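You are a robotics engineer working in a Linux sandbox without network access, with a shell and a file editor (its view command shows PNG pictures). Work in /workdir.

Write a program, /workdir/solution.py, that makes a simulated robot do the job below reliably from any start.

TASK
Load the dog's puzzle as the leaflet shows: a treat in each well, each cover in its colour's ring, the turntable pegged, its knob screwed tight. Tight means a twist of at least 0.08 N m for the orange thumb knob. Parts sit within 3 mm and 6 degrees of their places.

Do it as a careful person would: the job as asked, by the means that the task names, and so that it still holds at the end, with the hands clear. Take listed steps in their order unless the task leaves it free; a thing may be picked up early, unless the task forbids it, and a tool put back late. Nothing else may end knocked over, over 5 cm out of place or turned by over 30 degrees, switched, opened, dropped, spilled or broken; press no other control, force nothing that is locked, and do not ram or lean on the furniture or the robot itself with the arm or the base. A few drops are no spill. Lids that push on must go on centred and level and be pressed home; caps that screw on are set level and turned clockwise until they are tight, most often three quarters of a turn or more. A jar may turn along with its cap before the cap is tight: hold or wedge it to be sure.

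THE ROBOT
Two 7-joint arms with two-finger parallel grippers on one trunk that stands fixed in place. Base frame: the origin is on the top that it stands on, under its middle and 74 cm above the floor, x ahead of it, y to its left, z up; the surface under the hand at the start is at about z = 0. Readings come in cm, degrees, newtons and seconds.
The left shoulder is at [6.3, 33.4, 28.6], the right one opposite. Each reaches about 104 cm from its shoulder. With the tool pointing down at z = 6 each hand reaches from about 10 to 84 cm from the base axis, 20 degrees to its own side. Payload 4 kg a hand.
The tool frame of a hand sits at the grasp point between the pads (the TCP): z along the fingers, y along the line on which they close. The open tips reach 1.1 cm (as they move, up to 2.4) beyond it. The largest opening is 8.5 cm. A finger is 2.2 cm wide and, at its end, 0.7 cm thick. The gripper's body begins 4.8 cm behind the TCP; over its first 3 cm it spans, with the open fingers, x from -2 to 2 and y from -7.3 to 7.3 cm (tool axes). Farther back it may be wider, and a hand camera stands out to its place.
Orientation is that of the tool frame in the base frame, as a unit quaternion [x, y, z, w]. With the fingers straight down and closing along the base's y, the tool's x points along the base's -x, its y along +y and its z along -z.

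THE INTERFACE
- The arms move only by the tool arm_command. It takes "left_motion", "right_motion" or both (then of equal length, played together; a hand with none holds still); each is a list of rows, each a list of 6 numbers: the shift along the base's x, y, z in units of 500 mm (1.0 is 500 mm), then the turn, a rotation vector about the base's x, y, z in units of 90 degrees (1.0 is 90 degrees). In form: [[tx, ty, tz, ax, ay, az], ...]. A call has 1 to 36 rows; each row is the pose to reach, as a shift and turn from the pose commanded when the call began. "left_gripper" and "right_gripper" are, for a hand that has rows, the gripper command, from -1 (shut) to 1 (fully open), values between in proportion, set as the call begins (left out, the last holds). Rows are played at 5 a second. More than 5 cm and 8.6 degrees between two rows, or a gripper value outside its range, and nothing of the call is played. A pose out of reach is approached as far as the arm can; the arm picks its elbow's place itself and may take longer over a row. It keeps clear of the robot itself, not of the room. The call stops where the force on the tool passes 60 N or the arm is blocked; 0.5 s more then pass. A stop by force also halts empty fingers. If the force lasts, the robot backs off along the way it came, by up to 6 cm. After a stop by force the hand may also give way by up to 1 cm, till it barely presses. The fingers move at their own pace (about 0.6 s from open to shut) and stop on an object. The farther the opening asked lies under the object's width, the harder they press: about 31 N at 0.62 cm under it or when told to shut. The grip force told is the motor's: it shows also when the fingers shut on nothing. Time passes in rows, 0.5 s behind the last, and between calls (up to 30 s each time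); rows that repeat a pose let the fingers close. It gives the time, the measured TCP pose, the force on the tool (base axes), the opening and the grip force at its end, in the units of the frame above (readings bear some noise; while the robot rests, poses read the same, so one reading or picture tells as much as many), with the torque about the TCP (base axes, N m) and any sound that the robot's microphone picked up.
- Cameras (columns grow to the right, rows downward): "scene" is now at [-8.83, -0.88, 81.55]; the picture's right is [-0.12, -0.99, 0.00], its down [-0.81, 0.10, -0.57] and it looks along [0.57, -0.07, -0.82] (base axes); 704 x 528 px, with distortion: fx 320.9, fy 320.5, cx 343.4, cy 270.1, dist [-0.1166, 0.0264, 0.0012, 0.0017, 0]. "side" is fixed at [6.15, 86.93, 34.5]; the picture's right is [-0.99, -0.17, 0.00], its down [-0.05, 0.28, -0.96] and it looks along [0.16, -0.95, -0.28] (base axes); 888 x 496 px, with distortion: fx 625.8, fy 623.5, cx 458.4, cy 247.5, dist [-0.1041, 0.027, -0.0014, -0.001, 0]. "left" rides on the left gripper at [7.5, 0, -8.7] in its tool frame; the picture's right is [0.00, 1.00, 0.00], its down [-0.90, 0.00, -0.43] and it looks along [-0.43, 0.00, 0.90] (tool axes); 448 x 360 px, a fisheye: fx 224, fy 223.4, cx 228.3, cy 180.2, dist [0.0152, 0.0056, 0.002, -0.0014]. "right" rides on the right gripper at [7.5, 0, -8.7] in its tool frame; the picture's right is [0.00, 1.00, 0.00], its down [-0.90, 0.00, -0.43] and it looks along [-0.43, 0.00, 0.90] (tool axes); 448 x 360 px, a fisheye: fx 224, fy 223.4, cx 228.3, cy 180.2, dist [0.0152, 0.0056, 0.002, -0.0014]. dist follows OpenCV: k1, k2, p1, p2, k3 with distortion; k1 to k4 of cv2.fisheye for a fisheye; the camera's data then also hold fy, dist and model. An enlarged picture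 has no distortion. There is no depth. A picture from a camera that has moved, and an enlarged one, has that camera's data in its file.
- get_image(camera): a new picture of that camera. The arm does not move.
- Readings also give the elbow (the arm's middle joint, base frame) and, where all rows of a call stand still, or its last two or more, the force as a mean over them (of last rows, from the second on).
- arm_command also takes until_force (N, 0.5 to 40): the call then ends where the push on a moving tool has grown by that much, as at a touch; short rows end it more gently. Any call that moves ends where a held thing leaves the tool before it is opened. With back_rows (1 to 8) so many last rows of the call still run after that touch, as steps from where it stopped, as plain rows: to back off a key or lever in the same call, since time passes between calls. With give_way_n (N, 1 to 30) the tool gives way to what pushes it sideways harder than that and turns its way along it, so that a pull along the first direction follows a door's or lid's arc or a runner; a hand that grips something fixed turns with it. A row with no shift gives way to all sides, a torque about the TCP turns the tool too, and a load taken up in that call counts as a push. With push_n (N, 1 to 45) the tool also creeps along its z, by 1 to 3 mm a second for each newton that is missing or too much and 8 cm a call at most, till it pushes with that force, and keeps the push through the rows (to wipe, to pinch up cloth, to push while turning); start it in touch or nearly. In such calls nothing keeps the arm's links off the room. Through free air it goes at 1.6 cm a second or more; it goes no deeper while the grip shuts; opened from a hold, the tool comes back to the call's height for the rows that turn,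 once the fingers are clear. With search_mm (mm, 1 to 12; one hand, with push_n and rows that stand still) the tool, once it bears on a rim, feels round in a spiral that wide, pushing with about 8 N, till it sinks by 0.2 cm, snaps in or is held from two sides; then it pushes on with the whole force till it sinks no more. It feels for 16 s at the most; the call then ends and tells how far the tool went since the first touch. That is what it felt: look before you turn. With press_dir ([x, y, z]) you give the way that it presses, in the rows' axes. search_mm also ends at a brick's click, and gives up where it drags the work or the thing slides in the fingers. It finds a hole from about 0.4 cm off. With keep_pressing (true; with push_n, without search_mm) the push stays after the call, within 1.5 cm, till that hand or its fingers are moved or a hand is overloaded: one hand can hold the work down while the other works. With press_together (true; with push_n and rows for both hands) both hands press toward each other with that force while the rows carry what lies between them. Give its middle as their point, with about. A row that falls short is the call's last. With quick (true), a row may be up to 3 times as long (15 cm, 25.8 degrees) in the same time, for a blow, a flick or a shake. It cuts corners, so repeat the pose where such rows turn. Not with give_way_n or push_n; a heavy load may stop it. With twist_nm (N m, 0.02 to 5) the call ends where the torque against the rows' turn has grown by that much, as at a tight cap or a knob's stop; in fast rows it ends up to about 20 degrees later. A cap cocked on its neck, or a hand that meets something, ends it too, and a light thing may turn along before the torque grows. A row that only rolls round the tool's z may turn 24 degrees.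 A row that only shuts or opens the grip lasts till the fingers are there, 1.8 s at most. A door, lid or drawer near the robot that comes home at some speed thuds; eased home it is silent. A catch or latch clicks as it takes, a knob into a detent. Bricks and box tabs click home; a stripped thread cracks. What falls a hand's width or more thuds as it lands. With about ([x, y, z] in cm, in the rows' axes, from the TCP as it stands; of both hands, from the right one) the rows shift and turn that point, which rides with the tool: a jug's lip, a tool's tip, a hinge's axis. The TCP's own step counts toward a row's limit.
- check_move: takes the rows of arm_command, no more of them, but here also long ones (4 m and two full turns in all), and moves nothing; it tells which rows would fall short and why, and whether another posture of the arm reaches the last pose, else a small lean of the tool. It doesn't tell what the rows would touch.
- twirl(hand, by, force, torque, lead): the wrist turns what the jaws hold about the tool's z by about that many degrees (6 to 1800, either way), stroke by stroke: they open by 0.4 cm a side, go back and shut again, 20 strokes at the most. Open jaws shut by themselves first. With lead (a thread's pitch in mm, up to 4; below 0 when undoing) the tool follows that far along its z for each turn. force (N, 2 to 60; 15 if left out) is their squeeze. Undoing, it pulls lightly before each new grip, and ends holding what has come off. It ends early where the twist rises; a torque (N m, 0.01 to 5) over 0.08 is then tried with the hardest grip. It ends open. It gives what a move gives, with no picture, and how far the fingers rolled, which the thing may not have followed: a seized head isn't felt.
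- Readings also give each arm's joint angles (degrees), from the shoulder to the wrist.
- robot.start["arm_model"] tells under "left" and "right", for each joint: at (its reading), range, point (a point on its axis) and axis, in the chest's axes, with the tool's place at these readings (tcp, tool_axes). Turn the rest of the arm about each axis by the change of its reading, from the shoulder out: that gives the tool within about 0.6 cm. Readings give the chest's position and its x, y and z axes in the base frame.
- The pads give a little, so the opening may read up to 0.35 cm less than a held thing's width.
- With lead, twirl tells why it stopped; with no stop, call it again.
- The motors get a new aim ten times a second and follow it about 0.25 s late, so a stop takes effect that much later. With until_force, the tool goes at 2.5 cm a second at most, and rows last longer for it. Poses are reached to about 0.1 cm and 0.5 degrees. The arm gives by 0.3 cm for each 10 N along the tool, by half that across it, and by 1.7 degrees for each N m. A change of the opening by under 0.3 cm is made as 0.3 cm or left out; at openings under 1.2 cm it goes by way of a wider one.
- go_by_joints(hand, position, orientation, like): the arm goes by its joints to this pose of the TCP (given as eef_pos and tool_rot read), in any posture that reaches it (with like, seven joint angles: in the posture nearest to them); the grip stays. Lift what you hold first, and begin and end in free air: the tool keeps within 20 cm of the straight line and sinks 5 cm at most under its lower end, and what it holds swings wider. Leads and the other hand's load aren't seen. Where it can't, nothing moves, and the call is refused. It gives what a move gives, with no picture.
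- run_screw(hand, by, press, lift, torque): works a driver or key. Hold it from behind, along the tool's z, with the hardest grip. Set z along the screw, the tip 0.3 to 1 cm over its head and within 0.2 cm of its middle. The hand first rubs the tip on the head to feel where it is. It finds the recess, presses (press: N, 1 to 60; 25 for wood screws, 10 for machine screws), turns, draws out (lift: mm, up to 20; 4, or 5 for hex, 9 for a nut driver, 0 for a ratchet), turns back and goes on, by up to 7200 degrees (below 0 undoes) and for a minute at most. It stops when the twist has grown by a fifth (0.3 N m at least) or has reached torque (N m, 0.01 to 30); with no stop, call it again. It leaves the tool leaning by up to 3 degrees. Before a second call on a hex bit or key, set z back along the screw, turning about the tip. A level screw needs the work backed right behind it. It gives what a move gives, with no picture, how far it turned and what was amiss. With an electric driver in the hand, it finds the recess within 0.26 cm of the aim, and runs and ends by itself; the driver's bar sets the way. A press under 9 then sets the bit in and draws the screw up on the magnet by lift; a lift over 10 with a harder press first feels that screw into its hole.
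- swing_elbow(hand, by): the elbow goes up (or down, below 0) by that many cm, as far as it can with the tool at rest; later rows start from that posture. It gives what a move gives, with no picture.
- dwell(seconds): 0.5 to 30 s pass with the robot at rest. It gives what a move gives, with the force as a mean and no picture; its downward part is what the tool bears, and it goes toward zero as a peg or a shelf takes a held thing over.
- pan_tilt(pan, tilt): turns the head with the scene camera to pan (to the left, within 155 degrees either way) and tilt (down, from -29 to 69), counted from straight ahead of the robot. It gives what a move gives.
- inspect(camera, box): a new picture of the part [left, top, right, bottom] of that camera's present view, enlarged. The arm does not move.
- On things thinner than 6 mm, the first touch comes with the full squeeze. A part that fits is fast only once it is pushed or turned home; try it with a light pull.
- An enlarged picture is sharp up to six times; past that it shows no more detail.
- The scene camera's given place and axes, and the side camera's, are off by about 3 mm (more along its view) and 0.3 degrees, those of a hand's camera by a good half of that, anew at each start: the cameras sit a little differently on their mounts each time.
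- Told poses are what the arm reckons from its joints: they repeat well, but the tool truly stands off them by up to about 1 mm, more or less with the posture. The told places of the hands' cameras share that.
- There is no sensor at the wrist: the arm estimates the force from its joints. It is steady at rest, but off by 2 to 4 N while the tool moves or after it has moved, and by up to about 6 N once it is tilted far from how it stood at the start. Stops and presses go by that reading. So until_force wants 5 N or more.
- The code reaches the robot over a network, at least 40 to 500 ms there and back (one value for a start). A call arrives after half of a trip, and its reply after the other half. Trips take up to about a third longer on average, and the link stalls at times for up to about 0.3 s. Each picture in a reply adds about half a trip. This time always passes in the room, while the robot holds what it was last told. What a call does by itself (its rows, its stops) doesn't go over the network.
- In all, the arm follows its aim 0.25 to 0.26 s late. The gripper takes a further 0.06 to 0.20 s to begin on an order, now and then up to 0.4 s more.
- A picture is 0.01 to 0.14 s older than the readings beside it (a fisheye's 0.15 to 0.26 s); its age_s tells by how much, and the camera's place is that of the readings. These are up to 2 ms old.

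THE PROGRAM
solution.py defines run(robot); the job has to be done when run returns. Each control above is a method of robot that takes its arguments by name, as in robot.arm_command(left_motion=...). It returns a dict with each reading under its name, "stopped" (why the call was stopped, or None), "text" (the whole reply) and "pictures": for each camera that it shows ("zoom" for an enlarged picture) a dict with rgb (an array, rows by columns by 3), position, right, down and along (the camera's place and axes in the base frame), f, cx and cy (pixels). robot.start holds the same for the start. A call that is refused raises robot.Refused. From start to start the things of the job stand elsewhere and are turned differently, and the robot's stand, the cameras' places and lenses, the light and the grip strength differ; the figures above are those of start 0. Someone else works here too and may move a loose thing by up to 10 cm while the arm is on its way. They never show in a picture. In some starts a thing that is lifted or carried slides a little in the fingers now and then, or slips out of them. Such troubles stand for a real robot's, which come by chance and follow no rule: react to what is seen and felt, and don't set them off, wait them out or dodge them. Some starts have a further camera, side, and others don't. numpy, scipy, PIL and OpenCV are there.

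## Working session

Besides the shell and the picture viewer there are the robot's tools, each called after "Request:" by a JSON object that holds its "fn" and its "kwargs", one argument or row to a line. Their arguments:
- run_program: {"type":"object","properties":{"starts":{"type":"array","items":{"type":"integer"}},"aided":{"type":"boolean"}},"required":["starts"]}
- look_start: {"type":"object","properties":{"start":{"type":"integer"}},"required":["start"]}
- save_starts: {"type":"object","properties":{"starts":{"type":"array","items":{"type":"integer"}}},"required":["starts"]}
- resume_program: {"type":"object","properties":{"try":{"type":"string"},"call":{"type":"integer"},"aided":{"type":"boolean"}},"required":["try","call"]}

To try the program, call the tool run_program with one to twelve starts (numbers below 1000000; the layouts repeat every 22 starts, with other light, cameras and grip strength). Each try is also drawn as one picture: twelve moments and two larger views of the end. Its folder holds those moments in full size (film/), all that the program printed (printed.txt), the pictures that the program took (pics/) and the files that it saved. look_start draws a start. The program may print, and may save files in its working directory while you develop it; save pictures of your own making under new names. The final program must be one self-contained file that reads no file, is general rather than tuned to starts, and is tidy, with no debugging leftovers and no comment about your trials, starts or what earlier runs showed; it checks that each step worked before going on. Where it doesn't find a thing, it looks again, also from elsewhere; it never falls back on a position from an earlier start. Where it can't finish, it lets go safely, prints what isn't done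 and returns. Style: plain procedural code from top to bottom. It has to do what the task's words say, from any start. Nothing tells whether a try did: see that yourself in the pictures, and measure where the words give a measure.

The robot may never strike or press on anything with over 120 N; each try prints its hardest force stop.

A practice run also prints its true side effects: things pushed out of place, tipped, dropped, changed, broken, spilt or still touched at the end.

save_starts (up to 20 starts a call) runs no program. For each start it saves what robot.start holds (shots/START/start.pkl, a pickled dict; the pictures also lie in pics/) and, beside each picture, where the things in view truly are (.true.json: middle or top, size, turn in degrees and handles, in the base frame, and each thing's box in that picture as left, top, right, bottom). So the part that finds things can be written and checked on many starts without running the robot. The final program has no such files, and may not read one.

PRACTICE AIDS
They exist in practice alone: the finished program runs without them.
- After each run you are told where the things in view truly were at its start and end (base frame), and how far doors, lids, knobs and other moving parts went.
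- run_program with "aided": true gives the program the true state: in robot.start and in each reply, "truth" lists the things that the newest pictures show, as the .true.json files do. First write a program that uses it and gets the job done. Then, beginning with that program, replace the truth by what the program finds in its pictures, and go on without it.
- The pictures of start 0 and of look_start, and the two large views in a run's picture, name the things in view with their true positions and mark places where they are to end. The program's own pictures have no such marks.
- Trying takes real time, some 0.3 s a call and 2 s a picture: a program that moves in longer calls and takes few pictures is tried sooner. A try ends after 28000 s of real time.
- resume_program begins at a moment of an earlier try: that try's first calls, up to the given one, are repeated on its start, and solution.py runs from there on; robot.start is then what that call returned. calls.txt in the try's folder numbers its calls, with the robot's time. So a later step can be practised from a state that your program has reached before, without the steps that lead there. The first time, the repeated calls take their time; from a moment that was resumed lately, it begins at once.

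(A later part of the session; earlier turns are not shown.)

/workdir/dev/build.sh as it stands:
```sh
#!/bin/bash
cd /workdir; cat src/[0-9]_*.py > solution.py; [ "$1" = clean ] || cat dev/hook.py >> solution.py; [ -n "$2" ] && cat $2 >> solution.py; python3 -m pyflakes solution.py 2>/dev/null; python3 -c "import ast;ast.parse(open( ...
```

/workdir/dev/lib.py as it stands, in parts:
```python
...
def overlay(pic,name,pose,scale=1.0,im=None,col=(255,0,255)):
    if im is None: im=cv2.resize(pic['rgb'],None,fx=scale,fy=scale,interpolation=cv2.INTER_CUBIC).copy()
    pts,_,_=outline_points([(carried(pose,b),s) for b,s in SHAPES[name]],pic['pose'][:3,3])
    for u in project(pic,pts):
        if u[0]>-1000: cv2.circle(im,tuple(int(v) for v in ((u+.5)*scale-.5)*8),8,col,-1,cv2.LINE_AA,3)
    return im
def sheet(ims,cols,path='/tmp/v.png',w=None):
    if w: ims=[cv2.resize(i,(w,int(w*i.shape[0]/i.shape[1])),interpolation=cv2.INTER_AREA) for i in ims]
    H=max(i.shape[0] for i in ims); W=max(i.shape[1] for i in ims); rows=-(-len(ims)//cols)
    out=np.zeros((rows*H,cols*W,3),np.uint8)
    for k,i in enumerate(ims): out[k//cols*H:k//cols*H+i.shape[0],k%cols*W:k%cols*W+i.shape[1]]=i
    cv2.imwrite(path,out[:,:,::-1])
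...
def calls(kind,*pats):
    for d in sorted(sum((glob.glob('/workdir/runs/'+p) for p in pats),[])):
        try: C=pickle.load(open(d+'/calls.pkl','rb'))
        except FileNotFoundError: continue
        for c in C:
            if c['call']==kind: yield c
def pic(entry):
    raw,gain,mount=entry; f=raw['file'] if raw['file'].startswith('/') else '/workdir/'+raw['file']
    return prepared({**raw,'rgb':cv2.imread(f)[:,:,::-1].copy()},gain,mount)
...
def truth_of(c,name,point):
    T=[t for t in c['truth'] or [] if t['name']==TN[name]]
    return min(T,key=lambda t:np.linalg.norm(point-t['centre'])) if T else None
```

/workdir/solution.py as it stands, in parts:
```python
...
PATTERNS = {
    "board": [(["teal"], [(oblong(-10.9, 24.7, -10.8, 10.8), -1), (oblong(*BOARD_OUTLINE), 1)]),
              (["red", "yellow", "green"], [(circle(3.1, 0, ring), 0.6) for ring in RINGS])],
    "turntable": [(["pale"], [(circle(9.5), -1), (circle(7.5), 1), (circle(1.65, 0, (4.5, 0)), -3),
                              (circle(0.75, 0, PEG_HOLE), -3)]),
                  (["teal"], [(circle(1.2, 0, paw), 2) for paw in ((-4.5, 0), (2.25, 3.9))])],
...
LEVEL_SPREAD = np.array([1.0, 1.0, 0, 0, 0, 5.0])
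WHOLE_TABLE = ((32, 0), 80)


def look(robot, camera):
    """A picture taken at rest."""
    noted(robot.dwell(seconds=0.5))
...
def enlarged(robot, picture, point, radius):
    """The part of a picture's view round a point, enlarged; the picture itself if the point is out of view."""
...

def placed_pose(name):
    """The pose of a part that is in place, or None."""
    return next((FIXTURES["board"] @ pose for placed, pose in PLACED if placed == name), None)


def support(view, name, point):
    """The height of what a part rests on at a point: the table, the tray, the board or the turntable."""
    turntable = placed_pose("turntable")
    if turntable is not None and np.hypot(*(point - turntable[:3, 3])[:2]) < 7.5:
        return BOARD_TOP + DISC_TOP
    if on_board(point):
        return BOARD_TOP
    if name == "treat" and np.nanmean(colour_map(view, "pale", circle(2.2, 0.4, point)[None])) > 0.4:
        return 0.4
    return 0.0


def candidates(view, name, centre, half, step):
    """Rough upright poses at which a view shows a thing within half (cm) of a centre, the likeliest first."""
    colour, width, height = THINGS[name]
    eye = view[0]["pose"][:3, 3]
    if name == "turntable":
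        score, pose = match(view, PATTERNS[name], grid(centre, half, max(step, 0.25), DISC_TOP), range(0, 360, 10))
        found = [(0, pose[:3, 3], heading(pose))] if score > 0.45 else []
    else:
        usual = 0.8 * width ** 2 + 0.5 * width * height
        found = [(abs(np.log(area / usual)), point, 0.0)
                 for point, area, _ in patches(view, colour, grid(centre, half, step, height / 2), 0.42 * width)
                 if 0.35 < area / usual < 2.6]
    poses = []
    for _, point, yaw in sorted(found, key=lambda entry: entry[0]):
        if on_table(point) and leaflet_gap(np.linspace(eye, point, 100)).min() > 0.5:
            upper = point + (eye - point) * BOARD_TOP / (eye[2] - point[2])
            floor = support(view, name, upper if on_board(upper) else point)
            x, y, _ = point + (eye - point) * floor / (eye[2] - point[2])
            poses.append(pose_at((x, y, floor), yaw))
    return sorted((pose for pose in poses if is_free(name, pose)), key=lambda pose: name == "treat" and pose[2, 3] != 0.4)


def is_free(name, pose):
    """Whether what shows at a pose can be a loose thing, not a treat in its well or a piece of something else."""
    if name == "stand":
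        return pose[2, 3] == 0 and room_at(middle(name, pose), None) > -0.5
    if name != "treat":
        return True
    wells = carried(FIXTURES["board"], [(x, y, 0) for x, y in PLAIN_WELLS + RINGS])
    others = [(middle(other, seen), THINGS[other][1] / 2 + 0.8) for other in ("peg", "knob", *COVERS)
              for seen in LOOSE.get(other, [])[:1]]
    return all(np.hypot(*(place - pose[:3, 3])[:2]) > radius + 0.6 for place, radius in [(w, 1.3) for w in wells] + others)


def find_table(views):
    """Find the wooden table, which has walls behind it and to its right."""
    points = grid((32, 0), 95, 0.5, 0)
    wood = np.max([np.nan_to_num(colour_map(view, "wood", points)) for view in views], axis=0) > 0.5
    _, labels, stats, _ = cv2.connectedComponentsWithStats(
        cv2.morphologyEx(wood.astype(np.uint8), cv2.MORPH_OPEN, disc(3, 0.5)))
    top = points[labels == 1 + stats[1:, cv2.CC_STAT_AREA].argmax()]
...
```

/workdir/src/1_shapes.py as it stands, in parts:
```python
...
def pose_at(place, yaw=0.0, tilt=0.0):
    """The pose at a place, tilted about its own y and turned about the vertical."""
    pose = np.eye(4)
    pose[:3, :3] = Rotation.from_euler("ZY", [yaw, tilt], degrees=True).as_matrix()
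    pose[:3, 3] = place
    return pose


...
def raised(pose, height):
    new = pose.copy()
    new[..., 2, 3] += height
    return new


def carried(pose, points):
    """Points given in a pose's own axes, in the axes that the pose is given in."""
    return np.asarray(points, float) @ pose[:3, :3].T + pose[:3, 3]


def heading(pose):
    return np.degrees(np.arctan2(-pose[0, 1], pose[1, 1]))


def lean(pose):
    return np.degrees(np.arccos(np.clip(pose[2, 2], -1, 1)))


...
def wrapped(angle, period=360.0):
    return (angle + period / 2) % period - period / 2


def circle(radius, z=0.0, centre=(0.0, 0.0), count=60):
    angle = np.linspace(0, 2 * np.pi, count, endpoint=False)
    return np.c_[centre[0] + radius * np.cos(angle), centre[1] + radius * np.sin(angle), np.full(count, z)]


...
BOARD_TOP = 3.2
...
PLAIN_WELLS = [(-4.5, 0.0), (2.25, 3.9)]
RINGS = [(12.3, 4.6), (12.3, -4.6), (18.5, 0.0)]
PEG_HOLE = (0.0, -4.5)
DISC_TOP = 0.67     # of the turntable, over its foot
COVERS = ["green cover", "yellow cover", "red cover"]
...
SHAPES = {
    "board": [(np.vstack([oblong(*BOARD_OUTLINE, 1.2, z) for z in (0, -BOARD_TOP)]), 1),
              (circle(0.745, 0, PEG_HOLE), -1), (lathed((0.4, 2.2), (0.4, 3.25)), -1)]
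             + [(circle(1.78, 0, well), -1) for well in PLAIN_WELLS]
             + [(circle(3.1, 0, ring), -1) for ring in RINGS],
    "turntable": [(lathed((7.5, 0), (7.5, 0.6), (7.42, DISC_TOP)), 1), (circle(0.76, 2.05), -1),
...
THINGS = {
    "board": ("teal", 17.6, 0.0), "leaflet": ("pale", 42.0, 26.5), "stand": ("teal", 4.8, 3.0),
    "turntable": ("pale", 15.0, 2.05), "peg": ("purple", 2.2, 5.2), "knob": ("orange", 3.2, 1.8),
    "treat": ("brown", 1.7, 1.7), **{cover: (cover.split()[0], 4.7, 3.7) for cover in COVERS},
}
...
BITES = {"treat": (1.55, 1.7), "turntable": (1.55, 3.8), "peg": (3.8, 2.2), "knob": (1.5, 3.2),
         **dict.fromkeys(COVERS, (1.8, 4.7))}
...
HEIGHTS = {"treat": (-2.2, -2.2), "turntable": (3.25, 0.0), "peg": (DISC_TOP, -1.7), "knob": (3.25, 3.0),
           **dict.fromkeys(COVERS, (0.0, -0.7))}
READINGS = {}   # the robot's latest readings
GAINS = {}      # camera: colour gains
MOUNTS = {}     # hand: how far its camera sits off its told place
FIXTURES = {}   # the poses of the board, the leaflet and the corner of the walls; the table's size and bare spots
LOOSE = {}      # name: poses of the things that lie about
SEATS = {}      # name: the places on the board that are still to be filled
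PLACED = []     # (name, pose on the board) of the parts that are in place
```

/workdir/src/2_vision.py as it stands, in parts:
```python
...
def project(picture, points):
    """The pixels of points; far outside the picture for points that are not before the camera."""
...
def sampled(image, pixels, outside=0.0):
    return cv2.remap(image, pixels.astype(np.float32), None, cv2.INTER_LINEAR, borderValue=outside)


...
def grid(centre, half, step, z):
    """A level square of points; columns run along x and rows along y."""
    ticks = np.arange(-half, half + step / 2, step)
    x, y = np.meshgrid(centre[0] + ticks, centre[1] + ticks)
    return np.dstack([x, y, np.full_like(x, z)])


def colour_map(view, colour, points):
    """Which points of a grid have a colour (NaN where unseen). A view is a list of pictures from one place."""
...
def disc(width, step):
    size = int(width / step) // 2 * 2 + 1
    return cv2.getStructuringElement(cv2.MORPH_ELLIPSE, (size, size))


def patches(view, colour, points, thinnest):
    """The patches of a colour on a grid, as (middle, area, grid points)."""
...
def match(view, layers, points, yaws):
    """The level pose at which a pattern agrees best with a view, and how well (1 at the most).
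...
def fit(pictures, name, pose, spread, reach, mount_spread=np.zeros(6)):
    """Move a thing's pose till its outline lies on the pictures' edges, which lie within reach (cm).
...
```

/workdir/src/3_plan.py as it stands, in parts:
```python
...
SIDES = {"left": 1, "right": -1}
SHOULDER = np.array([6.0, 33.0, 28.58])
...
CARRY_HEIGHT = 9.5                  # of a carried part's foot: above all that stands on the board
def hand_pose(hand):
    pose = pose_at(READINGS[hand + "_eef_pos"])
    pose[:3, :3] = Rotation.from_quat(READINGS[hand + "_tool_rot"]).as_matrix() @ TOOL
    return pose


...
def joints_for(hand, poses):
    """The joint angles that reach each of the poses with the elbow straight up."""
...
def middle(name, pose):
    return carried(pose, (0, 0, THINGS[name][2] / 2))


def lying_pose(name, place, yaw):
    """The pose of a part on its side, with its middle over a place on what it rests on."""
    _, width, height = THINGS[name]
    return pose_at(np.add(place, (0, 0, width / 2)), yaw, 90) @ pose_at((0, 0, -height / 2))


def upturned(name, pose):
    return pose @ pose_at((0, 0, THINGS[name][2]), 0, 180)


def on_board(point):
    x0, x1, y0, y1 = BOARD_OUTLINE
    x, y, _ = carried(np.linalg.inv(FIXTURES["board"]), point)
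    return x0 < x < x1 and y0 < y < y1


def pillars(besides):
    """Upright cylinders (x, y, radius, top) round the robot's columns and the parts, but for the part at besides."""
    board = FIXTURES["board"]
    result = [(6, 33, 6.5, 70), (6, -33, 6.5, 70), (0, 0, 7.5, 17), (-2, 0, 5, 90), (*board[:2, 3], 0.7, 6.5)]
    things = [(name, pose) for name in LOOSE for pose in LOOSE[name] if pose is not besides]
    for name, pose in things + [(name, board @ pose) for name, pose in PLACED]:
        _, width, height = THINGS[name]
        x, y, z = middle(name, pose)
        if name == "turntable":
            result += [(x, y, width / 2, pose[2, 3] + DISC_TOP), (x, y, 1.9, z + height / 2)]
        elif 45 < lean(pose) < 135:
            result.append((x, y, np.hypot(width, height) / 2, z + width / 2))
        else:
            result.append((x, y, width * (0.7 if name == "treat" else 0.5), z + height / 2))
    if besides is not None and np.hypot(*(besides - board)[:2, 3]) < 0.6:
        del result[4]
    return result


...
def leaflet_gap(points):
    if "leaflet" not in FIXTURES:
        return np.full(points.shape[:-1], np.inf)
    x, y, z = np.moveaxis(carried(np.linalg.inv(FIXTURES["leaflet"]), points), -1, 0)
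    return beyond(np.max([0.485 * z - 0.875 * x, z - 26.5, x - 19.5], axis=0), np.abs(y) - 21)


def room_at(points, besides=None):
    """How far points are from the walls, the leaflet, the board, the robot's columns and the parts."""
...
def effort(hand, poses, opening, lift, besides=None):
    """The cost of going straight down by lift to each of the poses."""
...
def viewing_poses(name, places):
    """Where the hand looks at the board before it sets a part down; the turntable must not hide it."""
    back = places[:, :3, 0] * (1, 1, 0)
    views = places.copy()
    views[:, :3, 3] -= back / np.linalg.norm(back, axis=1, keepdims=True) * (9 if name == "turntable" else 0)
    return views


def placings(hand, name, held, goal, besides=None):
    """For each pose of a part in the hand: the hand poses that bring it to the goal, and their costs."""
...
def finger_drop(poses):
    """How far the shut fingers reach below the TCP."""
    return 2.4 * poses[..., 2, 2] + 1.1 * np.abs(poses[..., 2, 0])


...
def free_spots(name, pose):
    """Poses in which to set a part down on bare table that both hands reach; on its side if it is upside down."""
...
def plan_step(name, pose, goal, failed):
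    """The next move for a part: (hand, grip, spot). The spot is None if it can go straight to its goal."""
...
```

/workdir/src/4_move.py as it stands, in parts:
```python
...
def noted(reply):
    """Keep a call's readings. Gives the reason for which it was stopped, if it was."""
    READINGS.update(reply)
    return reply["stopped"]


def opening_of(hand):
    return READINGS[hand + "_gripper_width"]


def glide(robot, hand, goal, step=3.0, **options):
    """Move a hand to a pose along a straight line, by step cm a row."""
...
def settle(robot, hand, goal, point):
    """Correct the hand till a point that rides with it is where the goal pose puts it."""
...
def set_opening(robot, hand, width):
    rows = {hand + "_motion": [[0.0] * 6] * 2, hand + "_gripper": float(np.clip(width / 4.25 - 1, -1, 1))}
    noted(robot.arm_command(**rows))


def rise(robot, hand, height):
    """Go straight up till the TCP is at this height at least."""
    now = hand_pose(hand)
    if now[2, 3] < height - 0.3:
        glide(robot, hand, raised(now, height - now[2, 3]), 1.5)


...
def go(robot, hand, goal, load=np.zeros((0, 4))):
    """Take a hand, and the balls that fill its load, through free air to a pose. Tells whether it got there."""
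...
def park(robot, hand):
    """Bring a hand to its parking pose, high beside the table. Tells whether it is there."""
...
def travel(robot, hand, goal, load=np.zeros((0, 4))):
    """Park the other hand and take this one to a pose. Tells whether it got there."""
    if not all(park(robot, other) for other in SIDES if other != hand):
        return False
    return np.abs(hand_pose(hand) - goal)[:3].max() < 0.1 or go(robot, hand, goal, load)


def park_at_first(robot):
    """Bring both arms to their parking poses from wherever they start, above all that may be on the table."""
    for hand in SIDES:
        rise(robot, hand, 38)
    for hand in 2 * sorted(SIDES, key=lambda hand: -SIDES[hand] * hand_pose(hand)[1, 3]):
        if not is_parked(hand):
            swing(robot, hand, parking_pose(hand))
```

```bash
cd /workdir && cat > dev/ed.py <<'E'
def sub(f,a,b):
    f='/workdir/src/'+[x for x in __import__('os').listdir('/workdir/src') if x.startswith(str(f))][0]
    s=open(f).read(); assert s.count(a)==1,(f,a,s.count(a)); open(f,'w').write(s.replace(a,b))
def between(f,start,end,new):
    f='/workdir/src/'+[x for x in __import__('os').listdir('/workdir/src') if x.startswith(str(f))][0]
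    s=open(f).read(); i=s.index(start); j=s.index(end,i) if end else len(s); open(f,'w').write(s[:i]+new+s[j:])
E
python3 - <<'E'
exec(open('/workdir/dev/ed.py').read())
sub(3,'''    if besides is not None and np.hypot(*(besides - board)[:2, 3]) < 0.6:
        del result[4]
''','')
between(5,'def on_board','def placed_pose','''def close_up(robot, picture, name, pose):
    return enlarged(robot, picture, middle(name, pose), 0.6 * max(THINGS[name][1:]) + 1.5)


def on_table(point):
    x, y, _ = carried(np.linalg.inv(FIXTURES["corner"]), point)
    return 4.5 < -x < FIXTURES["table"][0] and 4.5 < y < FIXTURES["table"][1]


''')
between(5,'def candidates',None,'''def candidates(view, name, centre, half, step):
    """Rough upright poses at which a view may show a thing within half (cm) of a centre, the likeliest first."""
    colour, width, height = THINGS[name]
    eye = view[0]["pose"][:3, 3]
    if name == "turntable":
        score, pose = match(view, PATTERNS[name], grid(centre, half, 2 * step, DISC_TOP), range(0, 360, 10))
        found = [(0, pose[:3, 3], heading(pose))] if score > 0.4 else []
    else:
        usual = 0.8 * width ** 2 + 0.5 * width * height
        found = [(abs(np.log(area / usual)), point, 0.0)
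                 for point, area, _ in patches(view, colour, grid(centre, half, step, height / 2), 0.42 * width)
                 if 0.35 < area / usual < 2.6]
    poses = []
    for _, point, yaw in sorted(found, key=lambda entry: entry[0]):
        if on_table(point) and leaflet_gap(np.linspace(eye, point, 100)).min() > 0.5:
            upper = point + (eye - point) * BOARD_TOP / (eye[2] - point[2])
            floor = support(view, name, upper if on_board(upper) else point)
            x, y, _ = point + (eye - point) * floor / (eye[2] - point[2])
            poses.append(pose_at((x, y, floor), yaw))
    poses.sort(key=lambda pose: name == "treat" and pose[2, 3] != TRAY_TOP)
    return [pose for pose in poses if is_free(name, pose)]


def is_free(name, pose):
    """Whether what shows at a pose can be a loose thing, not a treat in its well or a piece of something else."""
    if name == "stand":
        return pose[2, 3] == 0 and room_at(middle(name, pose)) > -0.5
    if name != "treat":
        return True
    taken = [(carried(FIXTURES["board"], (x, y, 0)), 1.9) for x, y in PLAIN_WELLS + RINGS]
    taken += [(middle(other, seen), THINGS[other][1] / 2 + 1.4)
              for other in ("peg", "knob", *COVERS) for seen in LOOSE.get(other, [])]
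    return all(np.hypot(*(place - pose[:3, 3])[:2]) > radius for place, radius in taken)


def is_new(name, pose):
    return all(np.hypot(*(middle(name, pose) - middle(name, known))[:2]) > THINGS[name][1] for known in LOOSE[name])


def shows_hole(picture, pose):
    """Whether a knob's upper face is dark in the middle, as its underside is."""
    centre, around = (sampled(picture["hsv"], project(picture, carried(pose, circle(radius, 1.8))[None]))[..., 2]
                      for radius in (0.15, 1.0))
    return np.median(centre) < 0.6 * np.median(around)


def resting_pose(picture, name, guess):
    """How a part rests near a rough upright pose, and the share of its outline that bears this out."""
    turns = name in ("treat", "turntable")
    fits = [fit([picture], name, guess @ pose_at((0, 0, 0), yaw), [1, 1, 0, 0, 0, 20 * turns], 1.0)[:2]
            for yaw in ((0, 30, -30) if name == "treat" else (0,))]
    if fits[0][1] < SURE and not turns:
        fits += [fit([picture], name, lying_pose(name, guess[:3, 3], yaw), [1, 1, 0, 0, 0, 20], 1.0)[:2]
                 for yaw in range(0, 360, 30)]
        fits.append(fit([picture], name, upturned(name, guess), [1, 1, 0, 0, 0, 0], 1.0)[:2])
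    pose, share = max(fits, key=lambda result: result[1])
    if share < SURE:
        askew, better, _ = fit([picture], name, pose, [1, 1, 1, 8, 8, 8 * turns], 1.0)
        if better > share + 0.15:
            return askew, better - 0.15
    if name == "knob" and lean(pose) != 90:
        upright = pose if lean(pose) < 90 else upturned(name, pose)
        pose = upturned(name, upright) if shows_hole(picture, upright) else upright
    return pose, share


def find_table(views):
    """Find the wooden table, which has walls behind it and to its right, and how much room each bare spot has."""
    points = grid((32, 0), 95, 0.5, 0)
    wood = np.max([np.nan_to_num(colour_map(view, "wood", points)) for view in views], axis=0) > 0.5
    _, labels, stats, _ = cv2.connectedComponentsWithStats(
        cv2.morphologyEx(wood.astype(np.uint8), cv2.MORPH_OPEN, disc(3, 0.5)))
    top = labels == 1 + stats[1:, cv2.CC_STAT_AREA].argmax()
    turned = pose_at((0, 0, 0), wrapped(cv2.minAreaRect(points[top][:, :2].astype(np.float32))[2], 90))
    low, high = np.percentile(carried(np.linalg.inv(turned), points[top]), (0.2, 99.8), axis=0)
    FIXTURES["corner"] = turned @ pose_at((high[0], low[1], 0))
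    FIXTURES["table"] = (high - low)[:2]
    bare = cv2.morphologyEx(top.astype(np.uint8), cv2.MORPH_CLOSE, disc(3, 0.5))
    FIXTURES["bare"] = points[top], 0.5 * cv2.distanceTransform(bare, cv2.DIST_L2, 5)[top]


def find_leaflet(view):
    score, pose = match(view, PATTERNS["leaflet"], grid((50, 0), 45, 0.5, 0), range(-40, 41, 2))
    if score > 0.4:
        FIXTURES["leaflet"] = fit(view[:1], "leaflet", pose, LEVEL_SPREAD, 2.0)[0]


def find_board(view, centre, half):
    """The board's likeliest pose within half (cm) of a centre, and the share of its outline that bears this out."""
    _, pose = match(view, PATTERNS["board"], grid(centre, half, 0.4, BOARD_TOP), range(0, 360, 5))
    return fit(view, "board", pose, LEVEL_SPREAD, 2.0)[:2]


def measure_board(view):
    """Measure the board's pose anew, since it may have been moved. Tells whether that worked."""
    fits = [fit(view, "board", FIXTURES["board"], LEVEL_SPREAD, 1.0)[:2]]
    if fits[0][1] < 0.5:
        fits.append(find_board(view, FIXTURES["board"][:3, 3], 25))
    pose, share = max(fits, key=lambda result: result[1])
    if share > 0.25:
        FIXTURES["board"] = pose
    return share > 0.25


def note_loose(robot, views, name):
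    """Add the parts of a name that the cameras' present views show to those known, after a close look at each."""
    doubtful = []
    for view in views:
        for guess in candidates(view, name, *WHOLE_TABLE, 0.2)[:10] if is_missing(name) else []:
            if is_missing(name) and is_new(name, guess):
                pose, share = resting_pose(close_up(robot, view[0], name, guess), name, guess)
                if share > SURE:
                    LOOSE[name].append(pose)
                elif share > LIKELY:
                    doubtful.append((share, pose))
    for _, pose in sorted(doubtful, key=lambda entry: -entry[0]):
        if is_missing(name) and is_new(name, pose):
            LOOSE[name].append(pose)


def is_missing(name):
    return len(LOOSE[name]) < len(SEATS[name])


def ring_places(view):
    """Which ring has which cover's colour."""
    rings = np.array([carried(FIXTURES["board"], circle(2.8, 0, ring)) for ring in RINGS])
    shares = [np.nansum(colour_map(view, THINGS[cover][0], rings), axis=1) for cover in COVERS]
    return {cover: [RINGS[index]] for cover, index in zip(COVERS, linear_sum_assignment(shares, maximize=True)[1])}


def survey(robot):
    """Look over the table with the head's camera and those of the parked hands, and note where everything is."""
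    for hand in SIDES:
        set_opening(robot, hand, 8.5)
    noted(robot.pan_tilt(pan=0, tilt=64))
    scene = look(robot, "scene")
    views = [[scene] + [enlarged(robot, scene, np.array([32.0, y, 0]), 30) for y in (27, -27)]]
    views += [[look(robot, hand)] for hand in SIDES]
    if "corner" not in FIXTURES:
        find_table(views)
    find_leaflet(views[0])
    for view in views:
        pose, share = find_board(view, (30, 0), 55)
        if share > 0.25:
            FIXTURES["board"] = pose
            break
    if "board" not in FIXTURES:
        raise RuntimeError("the board was not found")
    if not SEATS:
        SEATS.update(turntable=[(0, 0)], peg=[PEG_HOLE], knob=[(0, 0)], **ring_places(view), treat=PLAIN_WELLS + RINGS)
    LOOSE.clear()
    for name in SEATS:
        LOOSE[name] = []
        note_loose(robot, views, name)
    LOOSE["stand"] = candidates(views[0], "stand", *WHOLE_TABLE, 0.2)[:2]


def search(robot, name):
    """Look for a part all over the table: with the arms parked, then with the hands' cameras from nearer by."""
    for hand in SIDES:
        park(robot, hand)
    survey(robot)
    for hand, side in SIDES.items():
        for x, y, yaw, tilt in LOOKOUTS:
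            lookout = pose_at((x, side * y, 34), side * yaw, tilt)
            if not LOOSE[name] and np.isfinite(effort(hand, lookout[None], 8.5, 0)[0]) and travel(robot, hand, lookout):
                note_loose(robot, [[look(robot, hand)]], name)
    if not LOOSE[name]:
        raise RuntimeError(f"the {name} was not found")


def sight(robot, hand, name, near):
    """Measure the part nearest to a pose with a hand's camera, and note it as the first of its name.

    Gives its pose, or None if no such part shows.
    """
    wide = look(robot, hand)
    found = candidates([wide], name, middle(name, near), 18, 0.15)
    found.sort(key=lambda pose: np.linalg.norm(middle(name, pose) - middle(name, near)))
    LOOSE[name] = [pose for pose in LOOSE[name] if pose is not near]
    for guess in found[:3]:
        seen, share = resting_pose(close_up(robot, wide, name, guess), name, guess)
        if share > LIKELY:
            others, LOOSE[name] = LOOSE[name] + [pose for pose in found if pose[2, 3] == TRAY_TOP], [seen]
            for pose in others:
                if is_new(name, pose):
                    LOOSE[name].append(pose)
            return seen
    return None


def calibrate(robot, hand):
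    """Find how a hand's camera sits on its mount, from three sides of one place over the board."""
    for _ in range(3):
        centre = carried(FIXTURES["board"], (6.9, 0, 12))
        spots = grid(centre, 15, 1.5, centre[2]).reshape(-1, 3)
        away = np.degrees(np.arctan2(spots[:, 1] - SIDES[hand] * SHOULDER[1], spots[:, 0] - SHOULDER[0]))
        poses = np.array([[pose_at(spot, yaw + turn * SIDES[hand]) for spot, yaw in zip(spots, away)]
                          for turn in (-100, 0, 100)])
        cost = sum(effort(hand, row, 8.5, 0) for row in poses) + np.linalg.norm(spots - centre, axis=1)
        pictures = [look(robot, hand) for pose in poses[:, cost.argmin()] if travel(robot, hand, pose)]
        if len(pictures) == 3:
            _, share, mount = fit(pictures, "board", FIXTURES["board"], LEVEL_SPREAD, 1.6, np.full(6, 0.2))
            if share > 0.4:
                MOUNTS[hand] = mount
                return
        park(robot, hand)
        survey(robot)
    raise RuntimeError(f"the {hand} hand's camera could not be set against the board")
''')
sub(5,'''WHOLE_TABLE = ((32, 0), 80)
''','''WHOLE_TABLE = ((32, 0), 80)
LOOKOUTS = [(38, 8, 100, 0), (40, 38, 0, -10), (22, 5, 170, 15), (20, 42, 100, 35)]     # x, y, yaw, tilt: left hand
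SURE, LIKELY = 0.7, 0.45    # shares of a part's outline that lie on a picture's edges
TRAY_TOP = 0.4
''')
sub(5,'''circle(2.2, 0.4, point)[None])) > 0.4:
        return 0.4''','''circle(2.2, TRAY_TOP, point)[None])) > 0.4:
        return TRAY_TOP''')
E
cat > src/6_job.py <<'E'


# ---------------------------------------------------------------- the job

ORDER = ["treat", "turntable", "peg", "knob", *COVERS]     # as on the leaflet
KNOB_TIGHT = 2.2    # the height of the knob's foot over the board when it is screwed down
KNOB_TWIST = 0.15   # N m: well over the 0.08 that counts as tight
THREAD_PITCH = 1.25     # mm


def holds(hand, name):
    return abs(opening_of(hand) - BITES[name][1]) < 0.45


def seat_pose(name, where):
    return FIXTURES["board"] @ pose_at((*where, HEIGHTS[name][1]))


def load_balls(name, held):
    """Balls that fill a held part, in the hand's axes."""
    return np.c_[carried(held, circle(max(THINGS[name][1] / 2 - 1, 0.1), 1, count=12)), np.ones(12)]


def approach(robot, hand, name, pose, grip):
    """Bring the open hand close over a part, looking at it from above and from close by.

    Gives the part's pose and the grip as they were seen, or None if the part is not as it was thought to be.
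    """
    set_opening(robot, hand, BITES[name][1] + 1.6)
    if not travel(robot, hand, raised(grip, CARRY_HEIGHT - pose[2, 3])):
        return None
    top = max(carried(pose, body)[:, 2].max() for body, _ in SHAPES[name])
    for _ in range(2):
        seen = sight(robot, hand, name, LOOSE[name][0])
        if seen is None:
            return None
        spin = heading(np.linalg.inv(pose) @ seen)
        if name != "turntable":
            seen = seen @ pose_at((0, 0, 0), (wrapped(spin, 90) if name == "treat" else 0) - spin)
        if np.linalg.norm((seen - pose)[:3, 3]) > 1.5 or np.abs(seen - pose)[:3, :3].max() > 0.2:
            return None
        pose, grip = seen, seen @ np.linalg.inv(pose) @ grip
        settle(robot, hand, raised(grip, top + 1.2 + finger_drop(grip) - grip[2, 3]), (0, 0, -1.6))
    return pose, grip


def pick(robot, hand, name, pose, grip):
    """Grip a part that the hand is close over, and lift it. Gives its pose in the hand, or None."""
    if not glide(robot, hand, grip, 0.5, until_force=8):
        settle(robot, hand, grip, (0, 0, -1.6))
    if np.linalg.norm((hand_pose(hand) - grip)[:3, 3]) > 0.4:
        return None
    set_opening(robot, hand, 0)
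    if not holds(hand, name):
        set_opening(robot, hand, max(opening_of(hand), BITES[name][1]) + 1.6)
        return None
    held = np.linalg.inv(hand_pose(hand)) @ pose
    held[1, 3] -= middle(name, held)[1]
    del LOOSE[name][0]
    rise(robot, hand, grip[2, 3] + CARRY_HEIGHT - pose[2, 3])
    return held


def measure_held(robot, hand, wide, name, held):
    """A held part's pose in the hand, measured anew, since it may have slid or turned between the pads."""
    frame = hand_pose(hand)
    picture = wide if name == "turntable" else enlarged(robot, wide, middle(name, frame @ held),
                                                        0.55 * max(THINGS[name][1:]) + 1)
    pictures = [{**picture, "pose": np.linalg.inv(frame) @ picture["pose"]}]
    depth, spin = float(name != "treat"), 2.0 * (name == "turntable")
    pose, share, _ = fit(pictures, name, held, [0.3, 0.3, depth, 0, 0, spin], 0.8)
    if share < 0.6:
        turned, better, _ = fit(pictures, name, held, [0.5, 0.3, depth, 0, 10, spin], 1.5)
        if better > share + 0.15:
            return turned
    return pose if share > 0.3 else held


def aim(view, name, where):
    """Where a part is to go. The peg goes between the turntable's hole and the board's, if these differ."""
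    goal = seat_pose(name, where)
    if name == "peg":
        turntable, share, _ = fit(view, "turntable", placed_pose("turntable"), LEVEL_SPREAD, 0.8)
        if share > 0.3:
            goal[:2, 3] += 0.65 * (carried(turntable, (*PEG_HOLE, 0)) - goal[:3, 3])[:2]
    return goal


def lower(robot, hand, name, held, place):
    """Lower a held part into its place till it bears, feeling for the way in if need be. Tells whether it is in."""
    above = raised(place, HEIGHTS[name][0] - HEIGHTS[name][1] + 0.8)
    if glide(robot, hand, raised(place, hand_pose(hand)[2, 3] - place[2, 3])) or glide(robot, hand, above, 1.5):
        return False
    settle(robot, hand, above, held[:3, 3])
    if not holds(hand, name):
        return False
    glide(robot, hand, raised(place, 0 if name == "treat" else -0.4), 0.15, until_force=6)
    if hand_pose(hand)[2, 3] > place[2, 3] + 0.35 and holds(hand, name) and name != "treat":
        noted(robot.arm_command(**{hand + "_motion": [[0.0] * 6] * 3}, push_n=8, search_mm=4, press_dir=[0, 0, -1]))
    return hand_pose(hand)[2, 3] < place[2, 3] + 0.35 and holds(hand, name)


def put(robot, hand, name, held, where):
    """Carry a held part to its place on the board. Gives whether it got there, and its pose in the hand."""
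    for _ in range(4):
        goal = seat_pose(name, where)
        places, cost = (array[0] for array in placings(hand, name, held[None], goal))
        cost += np.abs(joints_for(hand, places)[:, 6] - READINGS[hand + "_joint angles"][6]) / 200
        if not holds(hand, name) or not np.isfinite(cost.min()):
            break
        place = places[cost.argmin()]
        lookout = raised(viewing_poses(name, place[None])[0], CARRY_HEIGHT - (place @ held)[2, 3])
        if not travel(robot, hand, lookout, load_balls(name, held)):
            continue
        wide = look(robot, hand)
        expected, held = held, measure_held(robot, hand, wide, name, held)
        view = [wide, enlarged(robot, wide, carried(FIXTURES["board"], (*where, 0)), 7)]
        if not holds(hand, name) or not measure_board(view):
            break
        place = aim(view, name, where) @ np.linalg.inv(goal) @ place @ expected @ np.linalg.inv(held)
        if np.linalg.norm((seat_pose(name, where) - goal)[:3, 3]) > 1.5 or lean(np.linalg.inv(expected) @ held) > 3:
            continue
        if lower(robot, hand, name, held, place):
            return True, held
        if holds(hand, name):
            rise(robot, hand, lookout[2, 3])
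    return False, held


def set_down(robot, hand, name, held, spots):
    """Lower a held part till it bears: at the spot that is easiest to reach, or where it is if none is in reach."""
    options = [option for spot in spots for option in zip(*(array[0] for array in placings(hand, name, held[None], spot)))]
    place, cost = min(options, key=lambda option: option[1], default=(None, np.inf))
    if np.isfinite(cost):
        travel(robot, hand, raised(place, CARRY_HEIGHT), load_balls(name, held))
    for _ in range(2):
        foot = min(carried(hand_pose(hand) @ held, body)[:, 2].min() for body, _ in SHAPES[name])
        if holds(hand, name) and foot > 0.2:
            glide(robot, hand, raised(hand_pose(hand), -foot - 0.3), 0.3, until_force=7)


def let_go(robot, hand, width):
    """Open the fingers to a width at least, and draw the hand straight up."""
    if opening_of(hand) < width - 0.3:
        set_opening(robot, hand, width)
    rise(robot, hand, CARRY_HEIGHT + 4)


def seated_pose(robot, hand, name, where):
    """A part's pose on the board if a hand's camera shows it in its place, else None; the knob at any height."""
    wide = look(robot, hand)
    measure_board([wide])
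    goal = raised(seat_pose(name, where), -0.4 * (name == "knob"))
    close = close_up(robot, wide, name, goal)
    if name == "treat":
        found = patches([close], "brown", grid(goal[:2, 3], 1.7, 0.05, 2.5), 0.5)
        pose, good = goal, any(area > 1 and np.hypot(*(point - goal[:3, 3])[:2]) < 1.0 for point, area, _ in found)
    else:
        spread = [0.3, 0.3, name == "knob", 0, 0, 5 * (name == "turntable")]
        pose, share, _ = fit([close], name, goal, spread, 0.2 if name in COVERS else 0.8)
        off = np.linalg.inv(goal) @ pose
        good = share > 0.5 and np.hypot(*off[:2, 3]) < 0.3 and abs(heading(off)) < 1.8
    return np.linalg.inv(FIXTURES["board"]) @ pose if good else None


def start_thread(robot, hand, axis):
    """Press the held knob onto its stud and turn it clockwise about a point on its axis, so that its thread takes."""
    rows = [[0.0] * 6] * 3 + [[0, 0, 0, 0, 0, -turn / 90] for turn in range(8, 241, 8)]
    noted(robot.arm_command(**{hand + "_motion": rows}, about=(axis - hand_pose(hand)[:3, 3]).tolist(),
                            push_n=6, press_dir=[0, 0, -1]))


def twirl_tight(robot, hand, axis):
    """Turn the knob till it meets the twist wanted twice in a row. Tells whether it did."""
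    for _ in range(10):
        set_opening(robot, hand, BITES["knob"][1] + 0.8)
        grip = pose_at((*axis[:2], BOARD_TOP + KNOB_TIGHT + 3.35), heading(hand_pose(hand)))
        settle(robot, hand, grip, (0, 0, -1.6))
        stopped = noted(robot.twirl(hand=hand, by=1800, force=15, torque=KNOB_TWIST, lead=THREAD_PITCH))
        if stopped and ("twist" not in stopped or READINGS["fingers rolled"] < 20):
            return "twist" in stopped
    return False


def screw(robot, hand):
    """Screw the knob that the hand holds on its stud tight. Gives its pose on the board, or None if it came off."""
    axis = hand_pose(hand)[:3, 3]
    for _ in range(3):
        start_thread(robot, hand, axis)
        tight = twirl_tight(robot, hand, axis)
        let_go(robot, hand, BITES["knob"][1] + 0.8)
        found = seated_pose(robot, hand, "knob", (0, 0))
        if found is None or (tight and found[2, 3] < KNOB_TIGHT + 0.4):
            return found
        axis = carried(FIXTURES["board"] @ found, (0, 0, BITES["knob"][0] + 1.6))
        grips = np.array([pose_at(axis, yaw) for yaw in range(0, 360, 10)])
        grip = grips[np.abs(joints_for(hand, grips)[:, 6] * SIDES[hand] + 100).argmin()]
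        travel(robot, hand, raised(grip, 5))
        glide(robot, hand, grip, 0.5, until_force=8)
        set_opening(robot, hand, 0)
    raise RuntimeError("the knob could not be screwed tight")


def deliver(robot, hand, name, held, spot):
    """Take a held part to its place, or else to the table, and let go. Notes where it is seen to be then."""
    arrived, held = put(robot, hand, name, held, SEATS[name][0]) if spot is None else (False, held)
    if not arrived and holds(hand, name):
        set_down(robot, hand, name, held, free_spots(name, np.eye(4)) if spot is None else [spot])
    last = hand_pose(hand) @ held
    where = min(SEATS[name], key=lambda where: np.linalg.norm((seat_pose(name, where) - last)[:2, 3]))
    if arrived and name == "knob":
        found = screw(robot, hand)
    else:
        let_go(robot, hand, BITES[name][1] + 0.8 if holds(hand, name) else 6)
        near = name != "knob" and np.linalg.norm((seat_pose(name, where) - last)[:2, 3]) < 12
        found = seated_pose(robot, hand, name, where) if near else None
    if found is None:
        sight(robot, hand, name, last)
    else:
        SEATS[name].remove(where)
        PLACED.append((name, found))


def install(robot, name):
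    """Bring a part to its place on the board and check that it sits there, trying again as needed."""
    wanted, failed = len(SEATS[name]), []
    for _ in range(16):
        if not LOOSE[name]:
            search(robot, name)
        pose = LOOSE[name][0]
        hand, grip, spot = plan_step(name, pose, seat_pose(name, SEATS[name][0]), failed)
        if hand is None:
            del LOOSE[name][0]
            continue
        failed.append((hand, grip))
        seen = approach(robot, hand, name, pose, grip)
        held = None if seen is None else pick(robot, hand, name, *seen)
        if held is None:
            let_go(robot, hand, 0)
        else:
            deliver(robot, hand, name, held, spot)
        if len(SEATS[name]) < wanted:
            return
    raise RuntimeError(f"the {name} could not be brought to its place")


def run(robot):
    for store in (READINGS, GAINS, MOUNTS, FIXTURES, LOOSE, SEATS, PLACED):
        store.clear()
    READINGS.update(robot.start)
    try:
        park_at_first(robot)
        survey(robot)
        for hand in ("left", "right"):
            calibrate(robot, hand)
        for name in ORDER:
            while SEATS[name]:
                install(robot, name)
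        print("Done: the puzzle is loaded.")
    except (RuntimeError, robot.Refused) as trouble:
        print(f"Stopped: {trouble}. Not done: {', '.join(name for name in ORDER if SEATS.get(name, True))}.")
    for hand in SIDES:
        let_go(robot, hand, min(opening_of(hand) + 0.8, 8.5))
        if "board" in FIXTURES:
            park(robot, hand)
E
dev/build.sh clean
```

```text
1212 solution.py
```

```bash
cd /workdir && cat > /tmp/h6.py <<'E'
exec(open('/workdir/dev/lib.py').read())
V=[]
for c in calls('measure_held','01*'):
    hand,name,held=c['args']; frame=c['hand']; m=c['result']
    t=truth_of(c,name,middle(name,frame@held))
    if t is None or name=='treat': continue
    tr=carried(np.linalg.inv(frame),t['centre']); me=middle(name,m); pr=middle(name,held)
    V.append([tr[0],me[0],pr[0],tr[1],me[1],hand=='left',int(c['run'].split('start')[1])])
V=np.array(V,float)
print('y true mean/std',V[:,3].mean(),V[:,3].std(),'y meas',V[:,4].mean(),V[:,4].std(),'slope',np.polyfit(V[:,4],V[:,3],1),np.corrcoef(V[:,4],V[:,3])[0,1])
print('x: true-meas',(V[:,0]-V[:,1]).std(),'true-prior',(V[:,0]-V[:,2]).std(),'slope',np.polyfit(V[:,1]-V[:,2],V[:,0]-V[:,2],1))
for s in sorted(set(V[:,6])):
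    for h in (0,1):
        k=(V[:,6]==s)&(V[:,5]==h)
        if k.any(): print(int(s),h,'meas',V[k,4],'true',V[k,3])
E
python3 /tmp/h6.py; grep -h mount runs/011_*/log.txt | cut -c12-80 | head -30
```

```text
y true mean/std 0.003773338751479439 0.042254379060694416 y meas -0.04096578052666045 0.06860626747839803 slope [0.08 0.01] 0.12700396270454234
x: true-meas 0.08487778604372259 true-prior 0.08528060249106502 slope [0.51 0.07]
0 0 meas [-0.01 -0.02 -0.06 -0.05] true [ 0.    0.01 -0.   -0.03]
0 1 meas [-0.13 -0.14] true [-0.03 -0.07]
3 0 meas [-0.09 -0.08 -0.11 -0.05 -0.08] true [-0.03 -0.12  0.03 -0.05 -0.1 ]
3 1 meas [0.07] true [-0.06]
4 0 meas [-0.03 -0.07 -0.09 -0.1 ] true [ 0.03  0.04 -0.01  0.02]
4 1 meas [-0.13 -0.04] true [ 0.06 -0.01]
5 0 meas [-0.06 -0.04 -0.09] true [ 0.05  0.02 -0.04]
5 1 meas [0.1  0.07 0.07] true [0.09 0.06 0.  ]
6 0 meas [-0.05 -0.06 -0.06 -0.05] true [-0.04 -0.1   0.02 -0.01]
6 1 meas [-0.06 -0.21] true [0.02 0.06]
7 0 meas [-0.06] true [-0.01]
7 1 meas [0.02 0.09] true [-0.   -0.01]
8 0 meas [-0.02] true [0.02]
8 1 meas [-0.02  0.01 -0.14  0.02  0.01] true [-0.04  0.   -0.02  0.    0.01]
9 0 meas [ 0.04 -0.09  0.03 -0.04] true [ 0.06 -0.05  0.04  0.04]
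9 1 meas [0.03 0.04] true [-0.05  0.01]
10 0 meas [-0.02 -0.07] true [-0.04 -0.  ]
10 1 meas [-0.03  0.09 -0.14 -0.2 ] true [-0.    0.02  0.06 -0.01]
13 0 meas [ 0.    0.   -0.   -0.11 -0.1 ] true [ 0.    0.05 -0.01 -0.04  0.02]
13 1 meas [-0.08] true [0.]
14 0 meas [-0.02 -0.03 -0.04  0.  ] true [0.07 0.03 0.07 0.05]
14 1 meas [0.04 0.06] true [ 0.03 -0.02]
15 0 meas [ 0.04 -0.1  -0.06 -0.06] true [0.02 0.05 0.06 0.07]
15 1 meas [-0.2   0.06] true [ 0.   -0.01]
18 0 meas [-0.03 -0.07 -0.03 -0.05 -0.04] true [-0.02  0.01  0.04 -0.06  0.04]
18 1 meas [-0.17] true [-0.02]
mount left [0.02, -0.01, -0.13, -0.21, 0.01, 0.0]
mount right [0.18, 0.11, 0.18, -0.14, 0.16, 0.05]
mount right [0.08, 0.25, -0.02, -0.07, 0.04, 0.0]
mount left [0.15, 0.16, -0.25, -0.05, -0.01, -0.03]
mount left [0.1, -0.13, -0.57, -0.13, 0.03, 0.01]
mount right [-0.05, 0.05, 0.03, -0.11, 0.16, 0.08]
mount left [-0.05, 0.08, 0.45, -0.13, -0.02, -0.01]
mount right [0.12, -0.16, -0.16, -0.17, 0.09, 0.03]
mount left [0.09, -0.18, 0.02, -0.14, 0.15, 0.06]
mount left [-0.15, 0.04, -0.18, 0.05, 0.04, 0.04]
mount right [0.02, -0.04, 0.35, -0.11, -0.02, -0.02]
mount left [0.08, 0.03, 0.3, -0.13, -0.12, -0.06]
mount right [0.0, -0.04, 0.0, 0.03, -0.08, -0.04]
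mount left [0.05, -0.04, -0.28, -0.21, -0.03, -0.03]
mount right [0.08, -0.08, -0.2, -0.09, 0.17, 0.07]
mount left [0.13, 0.04, -0.11, -0.05, 0.09, 0.03]
mount right [0.02, 0.14, -0.09, -0.08, 0.02, 0.0]
mount left [-0.1, -0.06, -0.37, -0.09, 0.11, 0.07]
mount right [0.01, -0.14, -0.26, -0.19, 0.04, 0.01]
mount left [-0.13, 0.03, -0.17, -0.03, -0.05, -0.0]
mount right [0.03, 0.08, -0.16, 0.03, 0.06, 0.02]
mount left [0.15, 0.11, 0.12, -0.05, 0.0, -0.02]
mount right [-0.07, -0.11, 0.2, -0.11, 0.08, 0.05]
```

```bash
cd /workdir && cat > /tmp/h7.py <<'E'
exec(open('/workdir/dev/lib.py').read())
ims=[]
for c in calls('measure_held','011_start10'):
    hand,name,held=c['args']; frame=c['hand']; m=c['result']
    p=pic(c['pics'][-1]); w=pic(c['pics'][0])
    rel=np.linalg.inv(frame)@w['pose']; relz=np.linalg.inv(frame)@p['pose']
    print(hand,name,m[:3,3],'cam in hand',np.round(rel[:3,3]*10,2),np.round(relz[:3,3]*10,2),np.round(rel[:3,2]*100,2),np.round(relz[:3,2]*100,2), w.get('age_s'))
    if hand=='left' and name!='turntable':
        ims.append(overlay(p,name,frame@held,1.25))
sheet(ims[:6],3,'/tmp/v.png')
E
python3 /tmp/h7.py
```

```text
right treat [ 0.45 -0.09 -3.24] cam in hand [72.85 -0.96 88.79] [72.85 -0.96 88.79] [-43.08   0.08 -90.25] [-43.08   0.08 -90.25] 0.206
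right treat [ 0.19 -0.08 -3.22] cam in hand [72.81 -0.95 89.08] [72.75 -0.82 89.07] [-43.1    0.08 -90.24] [-43.09   0.09 -90.24] 0.225
right treat [ 0.16 -0.1  -3.18] cam in hand [73.   -1.02 89.34] [73.   -1.02 89.34] [-43.23   0.05 -90.18] [-43.24   0.06 -90.17] 0.223
right treat [ 0.23 -0.1  -3.27] cam in hand [72.88 -1.1  88.97] [72.88 -1.1  88.97] [-43.25   0.15 -90.17] [-43.24   0.14 -90.17] 0.221
left treat [-0.2  -0.17 -3.2 ] cam in hand [73.62 -1.98 90.41] [73.61 -2.08 90.41] [-43.07  -0.04 -90.25] [-43.07  -0.05 -90.26] 0.228
right turntable [ 0.05 -0.01 -3.17] cam in hand [72.97 -1.08 89.02] [72.97 -1.08 89.02] [-43.08   0.16 -90.24] [-43.08   0.16 -90.24] 0.206
left peg [-0.16 -0.04 -5.34] cam in hand [73.27 -1.03 90.41] [73.27 -1.03 90.41] [-43.25   0.03 -90.16] [-43.25   0.03 -90.16] 0.257
left knob [-0.09  0.09 -3.1 ] cam in hand [74.5  -0.09 90.2 ] [74.5  -0.09 90.2 ] [-43.24   0.26 -90.17] [-43.24   0.26 -90.17] 0.248
left green cover [-0.63 -0.14 -3.54] cam in hand [73.44 -2.1  90.5 ] [73.44 -2.   90.5 ] [-43.29  -0.06 -90.14] [-43.29  -0.06 -90.14] 0.228
left yellow cover [ 0.02 -0.2  -3.4 ] cam in hand [73.55 -2.64 90.21] [73.55 -2.64 90.21] [-43.21  -0.03 -90.19] [-43.21  -0.03 -90.19] 0.249
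right red cover [ 1.08 -0.07 -3.4 ] cam in hand [72.58 -1.31 88.79] [72.58 -1.31 88.79] [-43.2    0.09 -90.19] [-43.2    0.09 -90.19] 0.202
```

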